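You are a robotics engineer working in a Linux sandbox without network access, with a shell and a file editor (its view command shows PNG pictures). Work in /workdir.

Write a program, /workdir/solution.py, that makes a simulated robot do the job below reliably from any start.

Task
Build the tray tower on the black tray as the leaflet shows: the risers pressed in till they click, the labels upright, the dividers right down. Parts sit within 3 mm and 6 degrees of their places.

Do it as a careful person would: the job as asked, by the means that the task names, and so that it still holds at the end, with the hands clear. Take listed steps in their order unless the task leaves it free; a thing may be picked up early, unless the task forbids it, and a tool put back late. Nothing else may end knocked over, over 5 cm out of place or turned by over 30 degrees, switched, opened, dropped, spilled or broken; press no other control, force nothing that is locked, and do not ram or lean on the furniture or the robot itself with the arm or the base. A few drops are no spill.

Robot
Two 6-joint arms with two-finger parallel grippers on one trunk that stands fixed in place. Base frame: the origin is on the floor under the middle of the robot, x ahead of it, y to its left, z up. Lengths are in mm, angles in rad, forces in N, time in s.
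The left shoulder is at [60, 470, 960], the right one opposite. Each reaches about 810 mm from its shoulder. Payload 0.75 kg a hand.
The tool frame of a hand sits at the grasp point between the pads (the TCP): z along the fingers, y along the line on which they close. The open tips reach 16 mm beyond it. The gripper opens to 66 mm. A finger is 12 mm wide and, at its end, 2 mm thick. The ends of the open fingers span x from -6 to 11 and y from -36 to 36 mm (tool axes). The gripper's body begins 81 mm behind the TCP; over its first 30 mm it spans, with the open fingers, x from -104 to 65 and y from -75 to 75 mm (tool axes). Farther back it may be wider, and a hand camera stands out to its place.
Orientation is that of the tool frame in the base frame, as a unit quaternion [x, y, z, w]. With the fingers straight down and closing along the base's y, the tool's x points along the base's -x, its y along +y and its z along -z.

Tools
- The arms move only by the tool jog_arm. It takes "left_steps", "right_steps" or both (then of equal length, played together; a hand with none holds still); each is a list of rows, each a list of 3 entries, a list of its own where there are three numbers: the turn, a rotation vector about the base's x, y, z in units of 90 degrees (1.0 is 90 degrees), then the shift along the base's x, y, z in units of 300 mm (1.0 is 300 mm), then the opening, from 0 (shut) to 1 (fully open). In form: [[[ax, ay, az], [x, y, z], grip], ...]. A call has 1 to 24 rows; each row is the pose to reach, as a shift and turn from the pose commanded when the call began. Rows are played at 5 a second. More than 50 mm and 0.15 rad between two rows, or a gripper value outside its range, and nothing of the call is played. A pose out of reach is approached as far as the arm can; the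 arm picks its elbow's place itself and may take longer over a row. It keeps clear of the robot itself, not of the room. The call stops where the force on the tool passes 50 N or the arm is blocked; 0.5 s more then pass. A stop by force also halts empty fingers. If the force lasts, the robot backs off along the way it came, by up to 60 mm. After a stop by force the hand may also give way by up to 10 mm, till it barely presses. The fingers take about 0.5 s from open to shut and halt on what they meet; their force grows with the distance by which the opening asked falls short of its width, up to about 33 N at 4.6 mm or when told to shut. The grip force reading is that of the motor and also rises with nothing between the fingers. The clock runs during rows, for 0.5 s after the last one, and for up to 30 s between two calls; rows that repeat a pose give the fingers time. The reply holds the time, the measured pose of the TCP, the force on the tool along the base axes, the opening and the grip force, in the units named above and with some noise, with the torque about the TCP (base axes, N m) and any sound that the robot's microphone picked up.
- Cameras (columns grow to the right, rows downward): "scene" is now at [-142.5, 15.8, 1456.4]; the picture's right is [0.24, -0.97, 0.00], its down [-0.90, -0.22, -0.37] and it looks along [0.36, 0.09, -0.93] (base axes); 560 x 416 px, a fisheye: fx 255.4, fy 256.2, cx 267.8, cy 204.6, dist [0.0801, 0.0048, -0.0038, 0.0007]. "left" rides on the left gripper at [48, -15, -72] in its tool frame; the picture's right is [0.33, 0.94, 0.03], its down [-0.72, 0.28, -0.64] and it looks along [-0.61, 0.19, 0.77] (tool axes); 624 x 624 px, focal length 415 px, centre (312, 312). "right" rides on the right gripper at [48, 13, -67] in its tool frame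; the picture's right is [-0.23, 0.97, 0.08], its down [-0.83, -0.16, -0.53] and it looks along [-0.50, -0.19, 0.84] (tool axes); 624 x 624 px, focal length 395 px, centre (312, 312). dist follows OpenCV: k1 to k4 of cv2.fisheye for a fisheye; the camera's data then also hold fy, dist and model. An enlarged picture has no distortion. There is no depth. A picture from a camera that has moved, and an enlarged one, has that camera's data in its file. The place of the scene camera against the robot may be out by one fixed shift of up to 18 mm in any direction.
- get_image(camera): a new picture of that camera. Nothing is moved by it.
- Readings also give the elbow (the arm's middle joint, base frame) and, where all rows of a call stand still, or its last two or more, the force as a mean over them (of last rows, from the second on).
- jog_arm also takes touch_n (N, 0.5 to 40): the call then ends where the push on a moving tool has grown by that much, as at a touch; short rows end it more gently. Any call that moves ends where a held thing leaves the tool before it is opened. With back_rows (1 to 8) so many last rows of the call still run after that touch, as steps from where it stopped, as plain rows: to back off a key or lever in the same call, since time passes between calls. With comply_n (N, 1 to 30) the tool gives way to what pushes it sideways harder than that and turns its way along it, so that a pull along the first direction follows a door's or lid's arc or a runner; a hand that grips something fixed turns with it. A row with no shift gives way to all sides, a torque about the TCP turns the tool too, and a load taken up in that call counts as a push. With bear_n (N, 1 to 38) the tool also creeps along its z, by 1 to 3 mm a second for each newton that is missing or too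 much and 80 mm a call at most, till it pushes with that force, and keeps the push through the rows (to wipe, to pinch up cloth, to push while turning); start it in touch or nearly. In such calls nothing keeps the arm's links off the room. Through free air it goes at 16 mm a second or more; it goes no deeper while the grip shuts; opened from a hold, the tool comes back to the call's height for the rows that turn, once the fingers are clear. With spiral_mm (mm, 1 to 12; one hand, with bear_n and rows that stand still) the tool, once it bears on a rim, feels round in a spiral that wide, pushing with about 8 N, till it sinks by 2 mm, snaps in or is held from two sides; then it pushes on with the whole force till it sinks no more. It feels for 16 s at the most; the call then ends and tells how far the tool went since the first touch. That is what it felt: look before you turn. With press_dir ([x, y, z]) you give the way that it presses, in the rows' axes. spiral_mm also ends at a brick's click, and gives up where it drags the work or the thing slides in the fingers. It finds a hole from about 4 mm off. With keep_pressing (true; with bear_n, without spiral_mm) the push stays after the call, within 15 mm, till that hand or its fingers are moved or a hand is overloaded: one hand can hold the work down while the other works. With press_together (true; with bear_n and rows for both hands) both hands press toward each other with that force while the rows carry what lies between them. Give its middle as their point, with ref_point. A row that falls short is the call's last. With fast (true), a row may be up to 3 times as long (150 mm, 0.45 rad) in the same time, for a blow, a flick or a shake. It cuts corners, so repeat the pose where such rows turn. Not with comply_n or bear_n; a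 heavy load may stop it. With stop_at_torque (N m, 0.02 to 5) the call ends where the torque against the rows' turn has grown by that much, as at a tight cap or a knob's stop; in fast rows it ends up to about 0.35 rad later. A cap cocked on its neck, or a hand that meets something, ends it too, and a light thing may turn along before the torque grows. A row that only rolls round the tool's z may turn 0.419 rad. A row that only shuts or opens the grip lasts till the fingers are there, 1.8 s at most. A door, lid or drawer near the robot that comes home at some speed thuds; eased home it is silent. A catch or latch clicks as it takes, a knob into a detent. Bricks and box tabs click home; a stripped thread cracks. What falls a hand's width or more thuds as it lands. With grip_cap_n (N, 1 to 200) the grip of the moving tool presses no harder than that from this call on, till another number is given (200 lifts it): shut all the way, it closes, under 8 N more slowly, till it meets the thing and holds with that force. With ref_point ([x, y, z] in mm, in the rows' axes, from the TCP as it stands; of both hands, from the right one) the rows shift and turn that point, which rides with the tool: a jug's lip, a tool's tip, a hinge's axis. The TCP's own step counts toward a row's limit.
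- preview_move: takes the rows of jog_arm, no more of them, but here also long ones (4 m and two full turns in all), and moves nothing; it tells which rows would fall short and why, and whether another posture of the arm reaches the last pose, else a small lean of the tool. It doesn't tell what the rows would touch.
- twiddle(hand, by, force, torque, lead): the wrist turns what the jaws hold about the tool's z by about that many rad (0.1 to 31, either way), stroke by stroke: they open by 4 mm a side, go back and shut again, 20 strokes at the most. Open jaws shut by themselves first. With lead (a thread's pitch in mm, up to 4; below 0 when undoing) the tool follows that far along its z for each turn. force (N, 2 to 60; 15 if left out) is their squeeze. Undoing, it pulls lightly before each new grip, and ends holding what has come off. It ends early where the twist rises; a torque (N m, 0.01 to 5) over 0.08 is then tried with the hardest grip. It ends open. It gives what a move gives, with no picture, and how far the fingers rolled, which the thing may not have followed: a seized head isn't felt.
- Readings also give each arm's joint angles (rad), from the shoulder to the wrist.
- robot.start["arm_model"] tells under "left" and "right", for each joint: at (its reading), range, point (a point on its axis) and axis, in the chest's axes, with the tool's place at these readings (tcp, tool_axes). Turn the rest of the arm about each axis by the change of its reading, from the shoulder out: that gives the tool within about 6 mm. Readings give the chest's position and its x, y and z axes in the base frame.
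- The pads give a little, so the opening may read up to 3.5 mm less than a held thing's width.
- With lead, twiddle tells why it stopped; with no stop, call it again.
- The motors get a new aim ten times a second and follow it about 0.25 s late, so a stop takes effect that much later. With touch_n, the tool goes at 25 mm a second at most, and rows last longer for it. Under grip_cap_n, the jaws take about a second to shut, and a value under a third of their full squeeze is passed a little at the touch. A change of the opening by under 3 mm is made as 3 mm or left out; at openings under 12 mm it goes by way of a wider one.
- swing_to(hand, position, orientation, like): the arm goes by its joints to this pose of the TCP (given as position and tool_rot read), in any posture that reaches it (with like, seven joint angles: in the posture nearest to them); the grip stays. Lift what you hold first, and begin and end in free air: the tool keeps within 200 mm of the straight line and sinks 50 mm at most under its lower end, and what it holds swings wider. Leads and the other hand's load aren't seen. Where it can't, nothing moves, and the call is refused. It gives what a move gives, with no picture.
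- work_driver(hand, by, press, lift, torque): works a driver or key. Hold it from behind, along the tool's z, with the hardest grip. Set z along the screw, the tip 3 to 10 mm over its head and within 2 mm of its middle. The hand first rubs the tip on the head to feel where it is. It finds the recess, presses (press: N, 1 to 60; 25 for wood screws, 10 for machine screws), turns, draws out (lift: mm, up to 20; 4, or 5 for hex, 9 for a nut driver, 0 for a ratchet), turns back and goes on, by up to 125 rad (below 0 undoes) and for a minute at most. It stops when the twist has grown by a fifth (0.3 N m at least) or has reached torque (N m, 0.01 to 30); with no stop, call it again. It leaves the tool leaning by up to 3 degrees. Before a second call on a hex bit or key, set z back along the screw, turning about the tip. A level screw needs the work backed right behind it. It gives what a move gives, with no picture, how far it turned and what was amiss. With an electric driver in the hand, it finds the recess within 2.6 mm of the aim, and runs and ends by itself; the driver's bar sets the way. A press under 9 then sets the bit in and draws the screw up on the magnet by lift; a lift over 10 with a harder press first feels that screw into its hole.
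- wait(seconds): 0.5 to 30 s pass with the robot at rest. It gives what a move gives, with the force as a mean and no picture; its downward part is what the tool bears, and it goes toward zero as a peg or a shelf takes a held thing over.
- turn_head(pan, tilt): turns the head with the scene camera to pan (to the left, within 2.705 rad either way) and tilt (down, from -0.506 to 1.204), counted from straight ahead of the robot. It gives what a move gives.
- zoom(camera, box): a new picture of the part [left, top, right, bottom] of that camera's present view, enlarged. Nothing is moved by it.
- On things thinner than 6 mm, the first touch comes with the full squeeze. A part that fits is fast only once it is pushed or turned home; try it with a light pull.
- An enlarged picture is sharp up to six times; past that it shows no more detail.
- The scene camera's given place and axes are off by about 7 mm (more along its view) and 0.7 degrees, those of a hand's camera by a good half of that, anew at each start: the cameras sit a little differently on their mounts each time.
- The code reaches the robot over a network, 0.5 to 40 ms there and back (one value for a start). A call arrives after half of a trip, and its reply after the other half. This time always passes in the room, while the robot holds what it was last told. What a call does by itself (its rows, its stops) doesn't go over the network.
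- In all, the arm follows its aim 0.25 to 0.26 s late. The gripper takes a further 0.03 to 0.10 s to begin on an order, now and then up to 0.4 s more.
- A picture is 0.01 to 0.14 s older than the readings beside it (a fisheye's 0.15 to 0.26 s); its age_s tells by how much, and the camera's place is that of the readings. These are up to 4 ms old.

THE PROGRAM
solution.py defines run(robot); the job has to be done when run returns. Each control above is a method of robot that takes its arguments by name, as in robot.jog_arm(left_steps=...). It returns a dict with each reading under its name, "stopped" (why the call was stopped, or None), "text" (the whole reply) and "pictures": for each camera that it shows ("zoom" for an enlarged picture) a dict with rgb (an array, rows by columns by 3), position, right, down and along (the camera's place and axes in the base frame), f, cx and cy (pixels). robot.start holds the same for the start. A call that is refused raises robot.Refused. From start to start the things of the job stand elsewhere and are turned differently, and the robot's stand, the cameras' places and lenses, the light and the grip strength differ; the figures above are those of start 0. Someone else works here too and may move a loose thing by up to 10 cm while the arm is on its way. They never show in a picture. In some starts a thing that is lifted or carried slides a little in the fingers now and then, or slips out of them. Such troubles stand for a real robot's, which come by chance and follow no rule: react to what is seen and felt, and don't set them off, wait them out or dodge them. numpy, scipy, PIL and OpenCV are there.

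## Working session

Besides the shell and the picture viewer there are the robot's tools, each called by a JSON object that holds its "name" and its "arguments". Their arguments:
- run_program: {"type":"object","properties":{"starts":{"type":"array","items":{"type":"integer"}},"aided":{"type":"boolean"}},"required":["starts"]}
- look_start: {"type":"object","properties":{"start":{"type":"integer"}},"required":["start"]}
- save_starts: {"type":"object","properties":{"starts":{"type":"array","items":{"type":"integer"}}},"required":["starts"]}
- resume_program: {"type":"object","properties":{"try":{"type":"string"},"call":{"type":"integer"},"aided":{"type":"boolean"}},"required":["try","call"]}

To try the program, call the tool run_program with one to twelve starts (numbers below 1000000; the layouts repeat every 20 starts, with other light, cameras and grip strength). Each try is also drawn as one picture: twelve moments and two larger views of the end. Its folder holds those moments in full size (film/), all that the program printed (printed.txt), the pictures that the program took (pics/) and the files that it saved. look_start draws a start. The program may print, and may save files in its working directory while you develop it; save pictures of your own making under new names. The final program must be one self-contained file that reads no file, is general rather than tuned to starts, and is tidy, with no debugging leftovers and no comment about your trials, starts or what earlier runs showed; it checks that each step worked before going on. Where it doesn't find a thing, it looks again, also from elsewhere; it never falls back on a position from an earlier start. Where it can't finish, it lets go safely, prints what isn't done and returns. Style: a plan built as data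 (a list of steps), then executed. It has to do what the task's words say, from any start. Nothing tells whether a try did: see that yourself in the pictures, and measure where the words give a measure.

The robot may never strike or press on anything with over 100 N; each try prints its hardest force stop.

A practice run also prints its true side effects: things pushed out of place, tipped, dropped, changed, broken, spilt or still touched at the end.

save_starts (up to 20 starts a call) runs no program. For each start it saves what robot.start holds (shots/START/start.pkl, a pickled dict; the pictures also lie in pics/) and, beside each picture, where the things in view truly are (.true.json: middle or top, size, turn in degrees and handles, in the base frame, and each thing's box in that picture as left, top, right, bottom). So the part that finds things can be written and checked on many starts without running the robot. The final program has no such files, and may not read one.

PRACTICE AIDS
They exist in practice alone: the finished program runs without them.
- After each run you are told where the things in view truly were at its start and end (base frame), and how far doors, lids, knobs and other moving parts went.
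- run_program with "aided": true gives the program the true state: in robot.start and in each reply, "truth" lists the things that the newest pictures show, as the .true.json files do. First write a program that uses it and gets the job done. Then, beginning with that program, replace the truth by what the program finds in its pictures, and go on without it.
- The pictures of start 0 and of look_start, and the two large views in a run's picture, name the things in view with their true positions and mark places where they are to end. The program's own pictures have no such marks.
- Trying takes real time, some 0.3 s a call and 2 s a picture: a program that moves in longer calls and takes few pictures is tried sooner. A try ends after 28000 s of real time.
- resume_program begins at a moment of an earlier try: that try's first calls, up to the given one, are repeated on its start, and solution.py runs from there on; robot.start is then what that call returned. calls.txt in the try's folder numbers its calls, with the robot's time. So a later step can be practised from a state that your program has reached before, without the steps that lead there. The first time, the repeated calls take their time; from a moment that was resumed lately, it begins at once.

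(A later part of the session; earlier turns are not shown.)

```bash
cd /workdir; cat src/a_geom.py src/b_shapes.py src/c_vision.py
```

```text
from collections import namedtuple
from contextlib import suppress
from copy import copy
from itertools import cycle, permutations, product

import cv2
import numpy as np
from scipy.sparse.csgraph import dijkstra
from scipy.spatial import ConvexHull, KDTree
from scipy.spatial.transform import Rotation

DEG = np.pi / 180
X, Y, Z = np.eye(3)
norm = np.linalg.norm
inv = np.linalg.inv


# ---------------------------------------------------------------------------
# Poses: 4 x 4 matrices, lengths in mm
# ---------------------------------------------------------------------------

def pose(rotation=None, position=(0, 0, 0)):
    out = np.eye(4)
    out[:3, 3] = position
    if rotation is not None:
        out[:3, :3] = rotation
    return out


def rotation_of(vector):
    return cv2.Rodrigues(np.array(vector, float))[0]


def vector_of(rotation):
    return Rotation.from_matrix(rotation).as_rotvec()


def shift(x=0.0, y=0.0, z=0.0):
    return pose(position=(x, y, z))


def turn(axis, angle):
    return pose(rotation_of(axis * angle))


def carry(frame, points):
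    """Points given in a frame, in the axes that the frame itself is given in."""
    return np.asarray(points, float) @ frame[:3, :3].T + frame[:3, 3]


def nudged(frame, twist):
    """The frame shifted by twist[:3] and turned about its own origin by twist[3:]."""
    return pose(rotation_of(twist[3:]) @ frame[:3, :3], frame[:3, 3] + twist[:3])


def twist_to(goal, frame):
    """The twist that nudges the frame into the goal."""
    return np.r_[goal[:3, 3] - frame[:3, 3], vector_of(goal[:3, :3] @ frame[:3, :3].T)]


def yaw_of(frame):
    return np.arctan2(frame[1, 0], frame[0, 0])


def lean_of(frame):
    return np.arccos(np.clip(frame[2, 2], -1, 1))


def wrapped(angle):
    return (angle + np.pi) % (2 * np.pi) - np.pi


def unit(vectors):
    return vectors / np.maximum(norm(vectors, axis=-1, keepdims=True), 1e-12)


# ---------------------------------------------------------------------------
# Shapes: unions of convex solids, with the edges that a camera can see
# ---------------------------------------------------------------------------

def distances(points, planes, counts):
    """A lower bound on each point's distance from solids that have so many of the planes each; negative inside."""
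    heights = planes[:, :3] @ points.T + planes[:, 3:]
    return np.maximum.reduceat(heights, np.cumsum(counts) - counts).min(0)


class Shape:
    SPACING = 2.0

    def __init__(self, material):
        self.material = material
        self.solids = []
        self.creases = []
        self.marks = []
        self.flanks = []
        self.wires = []

    def count(self, length):
        return max(1, int(round(length / self.SPACING)))

    def along(self, start, end):
        n = self.count(norm(end - start))
        return start + (np.arange(n)[:, None] + 0.5) / n * (end - start)

    def solid(self, corners):
        corners = np.array(corners, float)
        hull = ConvexHull(corners)
        planes = hull.equations.round(5)
        self.solids.append((corners, np.unique(planes, axis=0)))
        for face, k in np.argwhere((planes[hull.neighbors] != planes[:, None]).any(2)):
            self.wires.append(self.along(*corners[np.delete(hull.simplices[face], k)]))
        return self

    def line(self, start, end):
        start, end = np.array(start, float), np.array(end, float)
        points = self.along(start, end)
        self.marks.append(np.c_[points, np.tile((end - start) / len(points), (len(points), 1))])

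    def ring(self, x, y, z, radius):
        n = self.count(3 * np.pi * radius)
        cos, sin = np.cos(np.arange(n) * 2 * np.pi / n), np.sin(np.arange(n) * 2 * np.pi / n)
        step = 2 * np.pi * radius / n
        self.marks.append(np.c_[x + radius * cos, y + radius * sin, np.full(n, z),
                                -step * sin, step * cos, np.zeros(n)])

    def prism(self, outline, axis, low, high):
        """A convex outline in the other two coordinates, drawn out along an axis."""
        low, high = sorted((low, high))
        lower = np.insert(np.array(outline, float), axis, low, axis=1)
        upper = np.insert(np.array(outline, float), axis, high, axis=1)
        up = np.eye(3)[axis]
        sides = unit(np.cross(np.roll(lower, -1, 0) - lower, up))
        sides *= np.sign(sides[0] @ (lower[0] - lower.mean(0)))
        for i in range(len(lower)):
            j = (i + 1) % len(lower)
            self.creases += [(lower[i], lower[j], sides[i], -up), (upper[i], upper[j], sides[i], up)]
            if sides[i] @ sides[j] < 0.8:
                self.creases.append((lower[j], upper[j], sides[i], sides[j]))
        return self.solid(np.r_[lower, upper])

    def box(self, x0, x1, y0, y1, z0, z1):
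        return self.prism([(x0, y0), (x1, y0), (x1, y1), (x0, y1)], 2, z0, z1)

    def lathe(self, x, y, profile):
        """A convex body of revolution about an upright axis; the profile lists (radius, z)."""
        profile = np.array(profile, float)
        for start, end in zip(profile, profile[1:]):
            samples = self.along(start, end)
            self.flanks.append(np.c_[np.tile((x, y), (len(samples), 1)), samples,
                                     np.tile((end - start) / len(samples), (len(samples), 1))])
        return self.solid([(x + r * np.cos(a), y + r * np.sin(a), z)
                           for r, z in profile for a in np.arange(12) * 30 * DEG])

    def finish(self):
        """Keeps of the solids' edges what no neighbouring solid covers or continues."""
        self.planes = np.concatenate([planes for _, planes in self.solids])
        self.counts = [len(planes) for _, planes in self.solids]
        edges = [np.zeros((0, 6))] + self.marks
        probes = [np.full((sum(map(len, edges)), 2, 3), 1e6)]
        for start, end, first, second in self.creases:
            points = self.along(start, end)
            edges.append(np.c_[points, np.tile((end - start) / len(points), (len(points), 1))])
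            aside = [0.3 * a - 0.1 * unit(b - a * (a @ b)) for a, b in ((first, second), (second, first))]
            probes.append(points[:, None] + np.array(aside))
        self.free = (self.distance(np.concatenate(probes).reshape(-1, 3)) > 0).reshape(-1, 2).all(1)
        self.all_edges = np.concatenate(edges)
        self.edges = self.all_edges[self.free]
        self.flanks = np.concatenate([np.zeros((0, 6))] + self.flanks)
        self.corners = np.concatenate([corners for corners, _ in self.solids])
        self.low, self.high = self.corners.min(0), self.corners.max(0)
        self.middle, self.radius = (self.low + self.high) / 2, norm(self.high - self.low) / 2
        wires = np.concatenate(self.wires)
        self.wires = wires[np.unique(wires // 4, axis=0, return_index=True)[1]]
        return self

    def distance(self, points):
        return distances(points, self.planes, self.counts)

    def above(self, height):
        """The same shape, sunk so deep in a holder that only its upper edges show."""
        shape = copy(self)
        shape.edges, shape.flanks = self.edges[self.edges[:, 2] >= height], self.flanks[self.flanks[:, 3] >= height]
        return shape

    def contour(self, eye):
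        """Edge samples as rows of point and step, with the flanks of round parts as seen from the eye."""
        x, y, r, z, dr, dz = self.flanks.T
        cos = (r + dr / dz * (eye[2] - z)) / np.maximum(np.hypot(eye[0] - x, eye[1] - y), 1e-6)
        bearing = np.arctan2(eye[1] - y, eye[0] - x)
        rows = [self.edges]
        for side in (-1, 1):
            a = bearing + side * np.arccos(np.clip(cos, -1, 1))
            rows.append(np.c_[x + r * np.cos(a), y + r * np.sin(a), z,
                              dr * np.cos(a), dr * np.sin(a), dz][abs(cos) < 0.97])
        return np.concatenate(rows)


# ---------------------------------------------------------------------------
# The kit and the robot as shapes. The kit's common scale is measured at run time.
# A part's origin is the middle of its foot; x runs along its length, for a tray from front to back.
# ---------------------------------------------------------------------------

HALF_LENGTH, HALF_WIDTH, WALL, FLOOR = 118.0, 88.0, 2.7, 3.0
MEMO_HEIGHT, FRONT_HEIGHT, PEN_HEIGHT = 39.1, 17.2, 31.1
SOCKETS = [(x, y) for x in (85.1, -85.1) for y in (-94.55, 94.55)]
NOTCHES = (56.07, 0.0, -56.07)
PLATE_HEIGHT, PLATE_HALF = 28.0, 1.5
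RISER_LENGTH, RISER_RADIUS, PIN_RADIUS, LOWER_SHOULDER, UPPER_SHOULDER = 74.7, 6.55, 3.8, 17.9, 63.7
RISER_SEAT, STOREY = 22.0, 86.4
RACK_HEIGHT, RACK_FLOOR = 26.0, 7.8
RACK_HOLES = [(x, y, RACK_FLOOR) for x in (-60.0, -20.0, 20.0, 60.0) for y in (-18.9, 18.9)]
PINCH = np.array([2.5, 0.0, 11.0])      # where the toed-in pads hold, in the tool's axes
TIP_PINCH, TIP = np.array([2.9, 0.0, 13.0]), np.array([2.9, 0.0, 16.0])


def with_sockets(shape, height):
    for x, y in SOCKETS:
        shape.lathe(x, y, [(8.95, 0), (8.95, height)])
        for z, radius in ((0, 8.95), (height, 8.95), (height - 1, 4.0)):
            shape.ring(x, y, z, radius)
    return shape.finish()


def memo_tray(material):
    shape, front, back = Shape(material), -HALF_LENGTH, HALF_LENGTH
    shape.box(front, back, -HALF_WIDTH, HALF_WIDTH, 0, FLOOR)
    shape.box(back - WALL, back, -HALF_WIDTH, HALF_WIDTH, FLOOR, MEMO_HEIGHT)
    shape.box(front, front + WALL, WALL - HALF_WIDTH, HALF_WIDTH - WALL, FLOOR, FRONT_HEIGHT)
    shape.box(front - 7, front, -34, 34, 0, FLOOR)
    flank = [(front, FLOOR), (back - WALL, FLOOR), (back - WALL, MEMO_HEIGHT),
             (front + 22.3, MEMO_HEIGHT), (front, FRONT_HEIGHT)]
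    for side in (-1, 1):
        shape.prism(flank, 1, side * HALF_WIDTH, side * (HALF_WIDTH - WALL))
        shape.box(front - 3.95, front, side * 30.6, side * 34, FLOOR, 17.5)
        shape.box(front - 7, front - 3.95, side * 24.1, side * 34, FLOOR, 16.3)
    return with_sockets(shape, MEMO_HEIGHT)


def pen_tray():
    shape, length, width = Shape("white"), HALF_LENGTH - WALL, HALF_WIDTH - WALL
    shape.box(-HALF_LENGTH, HALF_LENGTH, -HALF_WIDTH, HALF_WIDTH, 0, FLOOR)
    for side in (-1, 1):
        shape.box(side * HALF_LENGTH, side * length, -HALF_WIDTH, HALF_WIDTH, FLOOR, PEN_HEIGHT)
        shape.box(-length, length, side * HALF_WIDTH, side * width, FLOOR, PEN_HEIGHT)
        for cheek in (-1, 1):
            rib = np.array([(1.85, FLOOR), (5.1, FLOOR), (5.1, 30.2), (3.35, 30.2), (1.85, 26.2)]) * (cheek, 1)
            shape.prism(rib, 0, side * length, side * (length - 5.15))
            for x in NOTCHES:
                shape.prism(rib + (x, 0), 1, side * width, side * (width - 5.15))
    return with_sockets(shape, PEN_HEIGHT)


def plate(material, length, notches=(), web=(0, PLATE_HEIGHT)):
    """An upright plate; of each notch only the web between two heights is left."""
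    shape = Shape(material)
    ends = [-length / 2] + [x + side * 1.85 for x in sorted(notches) for side in (-1, 1)] + [length / 2]
    for i, (start, end) in enumerate(zip(ends, ends[1:])):
        shape.box(start, end, -PLATE_HALF, PLATE_HALF, *(web if i % 2 else (0, PLATE_HEIGHT)))
    return shape.finish()


def riser():
    shape = Shape("steel")
    shape.lathe(0, 0, [(2.9, 0), (3.97, 1.8), (3.97, LOWER_SHOULDER)])
    shape.lathe(0, 0, [(RISER_RADIUS, LOWER_SHOULDER), (RISER_RADIUS, UPPER_SHOULDER)])
    shape.lathe(0, 0, [(PIN_RADIUS, UPPER_SHOULDER), (PIN_RADIUS, 70.6), (2.0, RISER_LENGTH)])
    for z, radius in ((0, 2.9), (LOWER_SHOULDER, RISER_RADIUS), (UPPER_SHOULDER, RISER_RADIUS), (RISER_LENGTH, 2.0)):
        shape.ring(0, 0, z, radius)
    return shape.finish()


def block(length, width, height):
    return Shape("wood").box(-length / 2, length / 2, -width / 2, width / 2, 0, height).finish()


def on_leaflet(right, up):
    """A point of the leaflet's leaning page, from its lower left corner."""
    return np.array([up * np.sin(32 * DEG), -right, up * np.cos(32 * DEG)])


def leaflet(size):
    page = size * np.array([on_leaflet(right, up) for right in (0, 417) for up in (0, 299)])
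    return Shape("white").solid(np.r_[page, page[1::2] * (1, 1, 0)]).finish()


def finger_edges(side):
    """The edges that a hand camera sees of a finger whose tip lies at y = 0 of the tool."""
    shape = Shape("black")
    near_tip, far_tip, near_nail, far_nail, far_root, near_root, back, window, far_sill, near_sill = np.array([
        (7.95, -0.06, 15.79), (-2.09, -0.06, 15.34), (7.66, 1.61, 16.31), (-2.09, 1.61, 15.34),
        (-23.88, 6.11, -44.54), (19.59, 6.11, -44.37), (13.81, 15.2, -14.39),
        (1.57, 1.84, -1.79), (-13.73, 6.11, -44.5), (9.95, 6.11, -44.41)]) * (1, side, 1)
    for start, end in ((near_tip, far_tip), (near_tip, near_nail), (far_tip, far_root), (near_nail, back),
                       (near_tip, near_root), (window, far_sill), (window, near_sill)):
        shape.line(start, end)
    return shape.solid([near_tip, far_tip, near_nail, far_nail, far_root, near_root, back,
                        far_root + (0, side * 8, 0), near_root + (-3, side * 16, 0)]).finish()


def finger(side):
    shape = Shape("robot")
    shape.solid([(x, side * y, 16.4) for x in (-2.6, 8.5) for y in (-0.4, 2)]
                + [(x, side * y, -60) for x in (-30, 24) for y in (7, 37)])
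    shape.solid([(x, side * y, z) for x, z in ((16, -20), (28, -36), (28, -85), (-36, -85), (-30, -60)) for y in (6, 34)])
    return shape.finish()


def palm():
    shape = Shape("robot").box(-45, 28, -64, 64, -115, -81).box(-32, 32, -34, 34, -225, -115)
    return shape.box(-104, -45, -28, 28, -135, -81).box(28, 70, -32, 32, -100, -68).finish()


def limb(half, start, end):
    return Shape("robot").box(-half, half, -half, half, start, end).finish()


def trunk():
    shape = Shape("robot").box(-200, 200, -620, 620, 780, 835)
    for side in (-1, 1):
        shape.lathe(60, side * 470, [(100, 835), (75, 1000)])
    return shape.finish()


# ---------------------------------------------------------------------------
# Pictures, and fitting shapes to their edges
# ---------------------------------------------------------------------------

# Weights on log red, green and blue that are higher on a material than around it.
TINTS = {
    "black": (-0.33, -0.34, -0.33),
    "blue": (-1.0, 0.0, 1.0),
    "red": (1.0, -1.0, 0.0),
    "green": (-0.7, 1.3, -0.6),
    "teal": (-1.0, 0.7, 0.3),
    "orange": (1.1, -0.7, -0.3),
    "wood": (1.0, 0.0, -1.0),
}

# Bounds on a material's log brightness, log red over green and log blue over green, against the table's.
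COLOURS = {
    "black": ((-3.0, -0.25, -0.12), (-0.7, 0.2, 0.3)),
    "white": ((-0.45, -0.12, -0.12), (0.6, 0.12, 0.15)),
    "steel": ((-1.3, -0.25, -0.25), (0.6, 0.25, 0.35)),
    "blue": ((-3.0, -2.0, 0.3), (0.5, -0.15, 2.0)),
    "red": ((-3.0, 0.45, -0.85), (0.5, 3.0, 0.6)),
    "green": ((-3.0, -2.0, -2.0), (0.5, -0.12, -0.15)),
    "teal": ((-3.0, -2.0, -0.35), (0.5, -0.17, 0.35)),
    "orange": ((-3.0, 0.33, -3.0), (0.5, 1.3, -0.2)),
    "wood": ((-1.5, 0.07, -0.7), (0.3, 0.38, -0.15)),
}
LOOK_ALIKES = {"green": "teal", "red": "orange"}


class View:
    """An undistorted picture with its camera's data and its edges."""
    BINS = 16

    def __init__(self, picture):
        self.rgb = np.asarray(picture["rgb"])
        self.size = np.array(self.rgb.shape[1::-1])
        self.focal = float(picture["f"])
        self.centre = np.array([picture["cx"], picture["cy"]]) - 0.5
        axes = np.c_[picture["right"], picture["down"], picture["along"]]
        self.stated = pose(Rotation.from_matrix(axes).as_matrix(), picture["position"])
        self.fine = cv2.GaussianBlur(self.rgb.astype(np.float32), (0, 0), 0.6)
        self.soft = cv2.GaussianBlur(self.rgb.astype(np.float32), (0, 0), 1.0)
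        self.logs = np.log(self.soft + 12)
        self.grain = max(0.15, float(np.median(norm(np.diff(self.fine[::3], axis=1), axis=2))))
        self.maps = {}

    def project(self, points):
        return points[..., :2] / np.maximum(points[..., 2:], 1.0) * self.focal + self.centre

    def rays(self, pixels):
        return np.c_[(pixels - self.centre) / self.focal, np.ones(len(pixels))]

    def inside(self, pixels, margin=0):
        return ((pixels >= margin) & (pixels <= self.size - 1 - margin)).all(-1)

    @staticmethod
    def sample(image, pixels):
        grid = pixels.reshape(len(pixels), -1, 2).astype(np.float32)
        values = cv2.remap(image, grid, None, cv2.INTER_LINEAR, borderMode=cv2.BORDER_REPLICATE)
        return values.reshape(pixels.shape[:-1] + image.shape[2:])

    def mask(self, material, table):
        """The pixels that may show a material, given the table's colour."""
        red, green, blue = np.moveaxis(np.log((self.soft + 4) / (table + 4)), 2, 0)
        traits = np.dstack([(red + green + blue) / 3, red - green, blue - green])
        return cv2.inRange(traits, *COLOURS[material])

    def edge_distances(self, material):
        """For each direction, every pixel's distance to the next edge that bounds the material that way.

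        Without a material any edge counts, whichever of its sides is the brighter.
        """
        if material not in self.maps:
            self.maps = dict(list(self.maps.items())[-2:])
            image = self.logs @ np.float32(TINTS[material])[:, None] if material else np.sqrt(self.soft + 12)
            gx, gy = (cv2.Sobel(image, cv2.CV_32F, *order, scale=1 / 8).reshape(image.shape)
                      for order in ((1, 0), (0, 1)))
            best = (gx * gx + gy * gy).argmax(2)[..., None]
            gx, gy = (np.take_along_axis(g, best, 2)[..., 0] for g in (gx, gy))
            floor = max(0.015 if material else 0.04, 2.0 * np.median(np.hypot(gx, gy)[::3, ::3]))
            edges = cv2.Canny(np.int16(gx * 50 / floor), np.int16(gy * 50 / floor), 50, 100, L2gradient=True)
            rows, columns = np.nonzero(edges)
            facing = np.arctan2(gy[rows, columns], gx[rows, columns])
            planes = []
            for k in range(self.BINS if material else self.BINS // 2):
                agree = np.cos(facing - k * 2 * np.pi / self.BINS)
                chosen = (agree if material else abs(agree)) > np.cos(22 * DEG)
                blank = np.ones(edges.shape, np.uint8)
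                blank[rows[chosen], columns[chosen]] = 0
                far = cv2.distanceTransform(blank, cv2.DIST_L2, 3)
                planes.append(np.pad(np.uint8(np.minimum(far, 127) * 2)[1:-1, 1:-1], 1, constant_values=255))
            self.maps[material] = np.array(planes)
        return self.maps[material]


def first_hits(view, shapes, frames, pixels):
    """For each pixel the depth and index of the first shape on its ray, -1 where there is none."""
    rays = view.rays(pixels)
    depth, owner = np.full(len(rays), np.inf), np.full(len(rays), -1)

    def within(corners, chosen):
        if corners[:, 2].max() < 1:
            return chosen[:0]
        if corners[:, 2].min() < 1:
            return chosen
        box, at = view.project(corners), pixels[chosen]
        return chosen[((at >= box.min(0)) & (at <= box.max(0))).all(1)]

    for index, (shape, frame) in enumerate(zip(shapes, frames)):
        near = within(carry(frame, shape.corners), np.arange(len(rays)))
        if not len(near):
            continue
        back = inv(frame)
        for corners, planes in shape.solids:
            chosen = within(carry(frame, corners), near)
            if not len(chosen):
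                continue
            slope = (planes[:, :3] @ back[:3, :3]) @ rays[chosen].T + 1e-12
            cut = -(planes[:, :3] @ back[:3, 3] + planes[:, 3] + 0.05)[:, None] / slope
            enter = np.where(slope < 0, cut, -np.inf).max(0)
            hit = (enter < np.where(slope > 0, cut, np.inf).min(0)) & (enter > 0) & (enter < depth[chosen])
            depth[chosen[hit]], owner[chosen[hit]] = enter[hit], index
    return depth, owner


class Sight:
    """What one picture should show: shapes, of which the first few are matched and the rest only hide them.

    arrange(x) gives the shapes' frames in the camera's axes for the unknowns x.
    """

    def __init__(self, view, shapes, arrange, matched):
        self.view, self.shapes, self.arrange, self.matched = view, shapes, arrange, matched

    def select(self, x, most=2500):
        """Chooses the edge samples that are in plain view, and notes the share that no other shape hides."""
        view, frames = self.view, self.arrange(x)
        rows = [shape.contour(inv(frame)[:3, 3]) for shape, frame in zip(self.shapes[:self.matched], frames)]
        self.owner = np.concatenate([np.full(len(r), i) for i, r in enumerate(rows)])
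        self.rows = np.concatenate(rows)
        self.sign = np.ones(len(self.rows))
        points, pixels, normals, lengths = self.image_of(frames)
        keep = np.nonzero((points[:, 2] > 15) & view.inside(pixels, 4) & (lengths > 0.25))[0]
        stride = 1 + len(keep) // most
        keep = keep[::stride]
        depth, first = first_hits(view, self.shapes, frames, pixels[keep])
        plain = depth > points[keep, 2] - 0.4
        keep, self.exposure = keep[plain], plain.sum() / max(1, (plain | (first >= self.matched)).sum())
        beside = np.r_[pixels[keep] + 1.2 * normals[keep], pixels[keep] - 1.2 * normals[keep]]
        materials = np.array([shape.material for shape in self.shapes] + [""])
        ahead, behind = materials[first_hits(view, self.shapes, frames, beside)[1]].reshape(2, -1)
        self.rows, self.owner = self.rows[keep], self.owner[keep]
        own = materials[self.owner]
        self.outline = (ahead == own) != (behind == own)
        self.sign = np.where(ahead == own, 1.0, -1.0)
        other = np.where(ahead == own, behind, ahead)
        tinted = self.outline & np.isin(own, list(TINTS)) & ~np.isin(other, ("steel", "robot"))
        self.tint = np.where(tinted, own, "")
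        self.length = np.minimum(lengths[keep], 8.0) * stride
        self.weight = self.length * np.where(self.outline | (own == "white"), 1.0, 0.4)

    def placed(self, frames):
        frames = np.array(frames[:self.matched])[self.owner]
        return np.einsum("nij,nj->ni", frames[:, :3, :3], self.rows[:, :3]) + frames[:, :3, 3], frames

    def image_of(self, frames):
        points, each = self.placed(frames)
        pixels = self.view.project(points)
        steps = np.einsum("nij,nj->ni", each[:, :3, :3], self.rows[:, 3:6])
        steps = (self.view.project(points + 0.01 * steps) - pixels) * 100
        return points, pixels, unit(steps[:, ::-1] * (-1, 1)) * self.sign[:, None], norm(steps, axis=1)

    def linearise(self, x):
        _, self.pixels, self.normals, _ = self.image_of(self.arrange(x))
        moved = [self.view.project(self.placed(self.arrange(x + step))[0]) for step in np.eye(len(x)) * 1e-3]
        self.motion = (np.stack(moved, -1) - self.pixels[..., None]) * 1e3

    def closeness(self, places, tolerance, most=250):
        """The weight of the samples that lie near a fitting edge, for each of many guesses.

        places(chosen, axis) gives a pixel coordinate for each guess and each chosen sample.
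        """
        view, total = self.view, 0.0
        worth = np.float32(1 / (1 + (np.arange(256) / 2 / tolerance) ** 2))
        worth[255] = 0.25
        stride = max(1, len(self.rows) // most)
        for material in np.unique(self.tint):
            chosen = np.nonzero(self.tint == material)[0][::stride]
            maps = view.edge_distances(material)
            index = self.directions()[chosen] % len(maps)
            for axis in (1, 0):
                at = np.clip(places(chosen, axis) + 0.5, 0, int(view.size[axis]) - 1)
                index = index * np.int32(view.size[axis]) + at.astype(np.int32)
            total = total + worth.take(maps.take(index)) @ np.float32(self.weight[chosen]) * stride
        return total

    def directions(self):
        return np.int32(np.round(np.arctan2(self.normals[:, 1], self.normals[:, 0]) * View.BINS / (2 * np.pi)))

    def stepped(self, steps):
        """The places of the samples after small steps in the unknowns."""
        steps, motion, pixels = np.float32(steps), np.float32(self.motion), np.float32(self.pixels)
        return lambda chosen, axis: steps @ motion[chosen, axis].T + pixels[chosen, axis]

    def best_shifts(self, shifts, tolerance):
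        """Which of many shifts along the camera's axes lay the samples best on edges, and how well."""
        def places(chosen, axis):
            across, ahead = (points[chosen, k] + shifts[best, k, None] for k in (axis, 2))
            return across / ahead * self.view.focal + float(self.view.centre[axis])

        points, _, self.normals, _ = self.image_of(self.arrange(None))
        points, shifts, best = np.float32(points), np.float32(shifts), np.arange(len(shifts))
        for most, kept in ((25, 300), (250, 12)):
            scores = self.closeness(places, tolerance, most) / self.weight.sum()
            order = np.argsort(-scores)[:kept]
            best = best[order]
        return zip(best, scores[order])

    def match(self, tolerance):
        """For each sample, how far along its normal the picture's edge lies and how clear that edge is."""
        view, reach = self.view, np.arange(-5.0, 5.01, 0.5)
        across = self.pixels[:, None] + reach[:, None] * self.normals[:, None]
        along = (self.normals[:, ::-1] * (-1, 1))[:, None]
        profile = np.mean([view.sample(view.fine, across + k * along) for k in (-2, -1, 0, 1, 2)], axis=0)
        slope = norm(profile[:, 3:] - profile[:, :-3], axis=2) / 1.5
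        rise = np.log((profile[:, 3:] + 12) / (profile[:, :-3] + 12))
        fitting = np.ones(slope.shape, bool)
        for material in set(self.tint) - {""}:
            fitting[self.tint == material] = rise[self.tint == material] @ TINTS[material] > 0
        before, at, after = slope[:, :-2], slope[:, 1:-1], slope[:, 2:]
        offsets = reach[2:-3] + 0.25 + 0.25 * (after - before) / np.maximum(2 * at - before - after, 1e-6)
        clear = at ** 2 / (at ** 2 + (1.2 * view.grain + 1.0) ** 2)
        clear *= (at >= before) & (at > after) & fitting[:, 1:-1]
        best = (clear * at ** 0.5 / (1 + (offsets / tolerance) ** 2)).argmax(1)[:, None]
        self.clear = np.take_along_axis(clear, best, 1)[:, 0]
        self.offset = np.clip(np.take_along_axis(offsets, best, 1)[:, 0], -5, 5)


class Fit:
    """The unknowns x, standard normal beforehand, that lay the shapes of the sights on the pictures' edges."""
    TRUST = 80.0

    def __init__(self, sights, size, tries=1500, start=None):
        self.x = np.zeros(size) if start is None else np.array(start, float)
        self.covariance, self.support, self.seen = np.eye(size), 0.0, 0.0
        self.sights = sights
        if tries and self.prepare():
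            self.search(tries)
        if self.prepare():
            self.refine()

    def prepare(self):
        for sight in self.sights:
            sight.select(self.x)
        self.sights = [sight for sight in self.sights if len(sight.rows) > 4]
        for sight in self.sights:
            sight.linearise(self.x)
        return bool(self.sights)

    def search(self, tries):
        """Draws guesses at random and scatters the best of them again, ever more narrowly."""
        random, size = np.random.default_rng(0), len(self.x)
        total = sum(sight.weight.sum() for sight in self.sights)
        metric = sum(np.einsum("n,nai,naj->ij", s.weight, s.motion, s.motion) for s in self.sights) / total
        gains, axes = np.linalg.eigh(metric)
        gains = np.sqrt(np.maximum(gains, 1e-9))
        steps = np.r_[np.zeros((1, size)), random.normal(size=(2 * tries, size)) * 1.2]
        spread = max(gains.max() / 3, 1.5)
        while True:
            score = sum(s.closeness(s.stepped(steps), np.clip(spread, 1.2, 8.0)) for s in self.sights) / total
            best = steps[np.argsort(0.5 * ((steps + self.x) ** 2).sum(1) - self.TRUST * score)[:30]]
            if spread < 0.7:
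                break
            spread *= 0.7
            scatter = random.normal(size=(tries // 2, size)) * np.minimum(spread / gains, 0.5)
            steps = np.r_[best, best[np.arange(len(scatter)) % len(best)] + scatter @ axes.T]
        self.x = self.x + best[0]

    def refine(self):
        for tolerance in (2.0, 1.3, 1.0, 0.8):
            slopes, offsets, weights = [], [], []
            for sight in self.sights:
                if tolerance < 2:
                    sight.linearise(self.x)
                sight.match(1.5 * tolerance)
                slopes.append(np.einsum("na,nai->ni", sight.normals, sight.motion))
                offsets.append(sight.offset)
                weights.append(sight.weight * sight.clear / (8 + sight.weight.sum() / 300))
            slopes, offsets, weights = map(np.concatenate, (slopes, offsets, weights))
            step = np.zeros(len(self.x))
            for _ in range(4):
                robust = weights / (1 + ((offsets - slopes @ step) / tolerance) ** 2) ** 2
                self.covariance = inv(np.eye(len(step)) + (slopes.T * robust) @ slopes)
                step = self.covariance @ ((slopes.T * robust) @ offsets - self.x)
            self.x = self.x + step
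        for sight in self.sights:
            left = sight.offset - np.einsum("na,nai->ni", sight.normals, sight.motion) @ step
            sight.found = (abs(left) < 1.0) & (sight.clear > 0.5)
        self.seen = sum(sight.weight.sum() for sight in self.sights)
        self.support = sum(sight.weight @ sight.found for sight in self.sights) / self.seen
```

```bash
cd /workdir; cat src/d_kin.py src/e_world.py
```

```text
# ---------------------------------------------------------------------------
# Kinematics of one arm
# ---------------------------------------------------------------------------

class Chain:
    """Six joints: swing, shoulder, elbow, forearm roll, wrist and tool roll, counted alike for both arms."""
    AXES = np.array([Z, Y, Y, Z, Y, Z])
    MOVING = [0, 1, 3, 4, 5, 6]

    def __init__(self, model, chest):
        points = np.array(model["point"]) + chest
        self.shoulder = points[1]
        self.forearm = norm(points[5] - points[3])
        self.hand = norm(np.array(model["tcp"]) + chest - points[5])
        stated = np.array(model["axis"])[self.MOVING]
        rotation, self.signs = np.eye(3), np.ones(6)
        for j, angle in enumerate(np.array(model["at"])[self.MOVING]):
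            self.signs[j] = np.sign(stated[j] @ rotation @ self.AXES[j])
            rotation = rotation @ rotation_of(self.AXES[j] * angle * self.signs[j])
            if j == 1:
                self.upper = (rotation.T @ (points[3] - points[1])) * (1, 0, 1)
        self.crank = np.arctan2(self.upper[0], self.upper[2])
        self.limits = np.sort(np.array(model["range"])[self.MOVING] * self.signs[:, None])
        self.links = np.array([0 * Z, self.upper, self.forearm * Z, 0 * Z, 0 * Z, self.hand * Z])

    def forward(self, angles):
        """The tool's pose, and each joint's place and axis."""
        rotation, point, points, axes = np.eye(3), self.shoulder, [], []
        for axis, angle, link in zip(self.AXES, angles, self.links):
            points.append(point)
            axes.append(rotation @ axis)
            rotation = rotation @ rotation_of(axis * angle)
            point = point + rotation @ link
        return pose(rotation, point), np.array(points), np.array(axes)

    def jacobian(self, angles):
        tool, points, axes = self.forward(angles)
        return np.c_[np.cross(axes, tool[:3, 3] - points), axes].T

    def inverse(self, tool):
        """Joint angles with the elbow up, for a pose or an array of them; out of reach, those of the straight arm."""
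        x, y, z = np.moveaxis(tool[..., :3, 3] - self.hand * tool[..., :3, 2] - self.shoulder, -1, 0)
        upper, square = norm(self.upper), x * x + y * y + z * z
        bend = np.arccos(np.clip((square - upper ** 2 - self.forearm ** 2) / (2 * upper * self.forearm), -1, 1))
        lift = np.arctan2(self.forearm * np.sin(bend), upper + self.forearm * np.cos(bend))
        swing, shoulder, elbow = np.arctan2(y, x), np.arctan2(np.hypot(x, y), z) - lift - self.crank, bend + self.crank
        x, y, z = np.moveaxis(tool[..., :3, :3], (-2, -1), (0, 1))
        x, y = x * np.cos(swing) + y * np.sin(swing), y * np.cos(swing) - x * np.sin(swing)
        pitch = shoulder + elbow
        x, z = x * np.cos(pitch) - z * np.sin(pitch), z * np.cos(pitch) + x * np.sin(pitch)
        return np.stack([swing, shoulder, elbow, np.arctan2(y[2], x[2]),
                         np.arccos(np.clip(z[2], -1, 1)), np.arctan2(z[1], -z[0])], -1)

    def limbs(self, angles):
        """Frames at the shoulder and the elbow, with z along the upper arm and the forearm."""
        _, points, axes = self.forward(angles)
        return [pose(np.c_[np.cross(axes[1], along), axes[1], along], point)
                for point, along in zip(points[1:3], unit(np.diff(points[1:4], axis=0)))]


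# ---------------------------------------------------------------------------
# What is believed about the room: a tree of poses with one joint Gaussian over their errors
# ---------------------------------------------------------------------------

def doubt(x=0.0, y=0.0, z=0.0, roll=0.0, pitch=0.0, yaw=0.0):
    """Standard deviations of a pose, given in mm and degrees."""
    return np.array([x, y, z, roll * DEG, pitch * DEG, yaw * DEG])


def all_round(mm, degrees):
    return doubt(mm, mm, mm, degrees, degrees, degrees)


def flat(mm, degrees):
    return doubt(mm, mm, yaw=degrees)


def lever(arm):
    """Maps a twist about one point to the same twist about a point that lies the arm away from it."""
    return np.block([[np.eye(3), np.cross(np.eye(3), arm).T], [np.zeros((3, 3)), np.eye(3)]])


class Node:
    """A pose against a parent's, with six unknowns: a twist in the parent's axes."""

    def __init__(self, world, parent, local, sigma=doubt(), shape=None, name=""):
        self.world, self.shape, self.name = world, shape, name
        self.span = world.enlist(self)
        self.put(parent, local, sigma)

    @property
    def scale(self):
        return 1.0

    def frame(self):
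        if self.parent is None:
            return self.local
        return self.parent.frame() @ pose(self.local[:3, :3], self.local[:3, 3] * self.parent.scale)

    def sized(self, frame=None):
        """The map from the shape's own measures to the room, where it is or with its origin at a frame."""
        return (self.frame() if frame is None else frame) * (self.scale, self.scale, self.scale, 1)

    def put(self, parent, local, sigma):
        self.parent, self.local = parent, local
        self.world.covariance[self.span] = self.world.covariance[:, self.span] = 0
        self.loosen(sigma)

    def attach(self, parent, sigma=doubt(), frame=None):
        """Hands the node on to another parent, where it is or at a frame in the room."""
        local = inv(parent.frame()) @ (self.frame() if frame is None else frame)
        self.put(parent, pose(local[:3, :3], local[:3, 3] / parent.scale), sigma)

    def loosen(self, sigma, pivot=None):
        """Allows for a move of that size, turning about a point of the parent or its own origin."""
        spread = np.diag(sigma) if pivot is None else lever(self.local[:3, 3] - pivot) * sigma
        self.world.covariance[self.span, self.span] += spread @ spread.T

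    def correct(self, step):
        self.local = nudged(self.local, np.r_[step[:3] / (self.parent.scale if self.parent else 1), step[3:]])

    def influence(self, point):
        """The twist about a point of the room that each of the six unknowns brings about."""
        axes = self.parent.frame()[:3, :3] if self.parent else np.eye(3)
        return lever(point - self.frame()[:3, 3]) @ np.kron(np.eye(2), axes)

    def lineage(self):
        return [self] + (self.parent.lineage() if self.parent else [])

    def motion(self, point):
        """The same for all unknowns, of which the first is the kit's relative scale."""
        out = np.zeros((6, len(self.world.covariance)))
        for node in self.lineage():
            out[:, node.span] = node.influence(point)
            if isinstance(node.parent, Thing):
                out[:3, 0] += node.frame()[:3, 3] - node.parent.frame()[:3, 3]
        return out


class Thing(Node):
    """A piece of the kit; without a parent, it is not known where it is."""

    def __init__(self, world, kind):
        super().__init__(world, None, pose(), shape=kind.shape, name=kind.name)
        self.kind, self.misses = kind, 0
        self.lifted = self.fumbled = self.clicked = self.fitted = False

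    @property
    def scale(self):
        return self.world.scale

    def correct(self, step):
        """A round part is not spun about its axis, since no picture tells of that."""
        axis = self.local[:3, 2] * (len(self.kind.turns) > 4)
        super().correct(np.r_[step[:3], step[3:] - axis * (axis @ step[3:])])

    def middle(self):
        return carry(self.sized(), self.shape.middle)

    def corners(self):
        return carry(self.sized(), self.shape.corners)

    def lose(self, misses=0):
        self.misses += misses
        self.put(None, self.frame(), doubt())

    def is_elusive(self):
        """Whether it has fallen or been missed twice running, so that only a close look can be trusted."""
        return self.misses >= 2

    def lies(self):
        return lean_of(self.frame()) > 1

    def in_hand(self):
        return any(isinstance(node, Joints) for node in self.lineage())

    def unsettle(self, times=1.0):
        """Allows for so many times the little that a thing may have moved unseen, in a hand or on its support."""
        if self.in_hand():
            self.loosen(times * doubt(0.7, 0.15, 0.7, 0.7, 1.5, 0.3), PINCH)
            return
        sigma = times * all_round(0.5, 0.5 / self.shape.radius / DEG)
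        if isinstance(self.parent, Thing):
            self.loosen(sigma / 4 if self.fitted else sigma)
            self.parent.unsettle(times)
        else:
            self.loosen(sigma if self.kind.raised else sigma * (1, 1, 0, 0, 0, 1))


class Joints(Node):
    """An arm's tool against its base; the six unknowns are the errors of the joint readings."""

    def __init__(self, world, parent, chain, angles):
        self.chain, self.angles, self.offsets = chain, angles, np.zeros(6)
        super().__init__(world, parent, chain.forward(angles)[0], np.array([1.3, 0.7, 0.7, 3.5, 2.8, 2.8]) * DEG)

    def correct(self, step):
        self.offsets = self.offsets + step
        self.local = self.chain.forward(self.angles + self.offsets)[0]

    def influence(self, point):
        return super().influence(point) @ self.chain.jacobian(self.angles + self.offsets)


class World:
    def __init__(self):
        self.scale, self.covariance, self.nodes = 1.0, np.array([[0.06 ** 2]]), []

    def enlist(self, node):
        self.nodes.append(node)
        self.covariance = np.pad(self.covariance, (0, 6))
        return slice(len(self.covariance) - 6, len(self.covariance))

    def bodies(self):
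        return [node for node in self.nodes if node.shape and node.parent]

    def correct(self, step):
        self.scale *= 1 + step[0]
        for node in self.nodes:
            node.correct(step[node.span])

    def snapshot(self):
        return self.scale, self.covariance.copy(), [dict(vars(node)) for node in self.nodes]

    def restore(self, snapshot):
        self.scale, self.covariance = snapshot[0], snapshot[1].copy()
        for node, state in zip(self.nodes, snapshot[2]):
            vars(node).update(state)


class Look:
    """Things fitted to shots, each a view and its camera's node. Nothing is believed till it is accepted."""
    UNITS = np.array([1, 1, 1, 60, 60, 60])

    def __init__(self, world, shots, things, tries=1500, hiding=None):
        self.world, self.things = world, things
        bodies = things + [body for body in (world.bodies() if hiding is None else hiding) if body not in things]
        slopes = np.array([[self.slope(camera, thing) for thing in things] for _, camera in shots])
        weighed = (slopes * self.UNITS[:, None]).reshape(-1, slopes.shape[-1])
        variances, axes = np.linalg.eigh(weighed @ world.covariance @ weighed.T)
        kept = variances >= min(0.03 ** 2, variances.max())
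        self.gain = world.covariance @ weighed.T @ axes[:, kept] / np.sqrt(variances[kept])
        sights = [Sight(view, [body.shape for body in bodies],
                        self.arranger([inv(camera.frame()) @ body.sized() for body in bodies], slope @ self.gain),
                        len(things)) for (view, camera), slope in zip(shots, slopes)]
        self.fit = Fit(sights, kept.sum(), tries)

    @staticmethod
    def slope(camera, thing):
        """How the thing seems to move before the camera with each unknown."""
        eye, place = camera.frame(), thing.frame()[:3, 3]
        out = thing.motion(place) - camera.motion(place)
        if isinstance(thing, Thing):
            out[:3, 0] -= place - eye[:3, 3]
        return np.kron(np.eye(2), eye[:3, :3].T) @ out

    @classmethod
    def spot(cls, camera, thing, slack):
        """Notes that a thing lies within some mm of the camera's ray on which it is believed to be."""
        world, ray = thing.world, unit(carry(inv(camera.frame()), thing.frame()[:3, 3]))
        slope = np.cross(np.eye(3), ray) @ cls.slope(camera, thing)[:3]
        shared = world.covariance @ slope.T
        world.covariance -= shared @ inv(slope @ shared + slack ** 2 * np.eye(3)) @ shared.T

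    @staticmethod
    def arranger(frames, twists):
        return lambda x: [nudged(frame, twist) for frame, twist in zip(frames, twists @ x)] + frames[len(twists):]

    def tally(self, thing):
        """How many pixels of the thing's edges should show, and the share of them that does."""
        index = self.things.index(thing)
        seen = sum(sight.weight[sight.owner == index].sum() for sight in self.fit.sights)
        found = sum(sight.weight[(sight.owner == index) & sight.found].sum() for sight in self.fit.sights)
        return seen, found / max(seen, 1.0)

    def follow(self):
        """Moves the belief to the fit without growing any surer."""
        self.world.correct(self.gain @ self.fit.x)

    def accept(self):
        self.follow()
        self.world.covariance -= self.gain @ (np.eye(len(self.fit.x)) - self.fit.covariance) @ self.gain.T


def observe(world, shots, things, tries=1500):
    """Fits things to shots, each also from farther off if it fits poorly. Gives those that are not recognised."""
    def fitted(chosen, count):
        rough = Look(world, shots, chosen, count)
        rough.follow()
        return Look(world, shots, chosen, tries=0), norm(rough.fit.x)

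    start = world.snapshot()
    look, surprise = fitted(things, tries)
    for thing in things:
        for times in (6, 15) if thing.in_hand() else (6,):
            share, before = look.tally(thing)[1], world.snapshot()
            if share < 0.75:
                thing.unsettle(times)
                if fitted([thing], 3000)[0].fit.support > share + 0.08:
                    look = Look(world, shots, things, tries=0)
                else:
                    world.restore(before)
    missed = [thing for thing in things if look.tally(thing)[1] < np.clip(0.4 + 0.03 * surprise, 0.45, 0.6)]
    if missed:
        world.restore(start)
    else:
        look.accept()
    return missed
```

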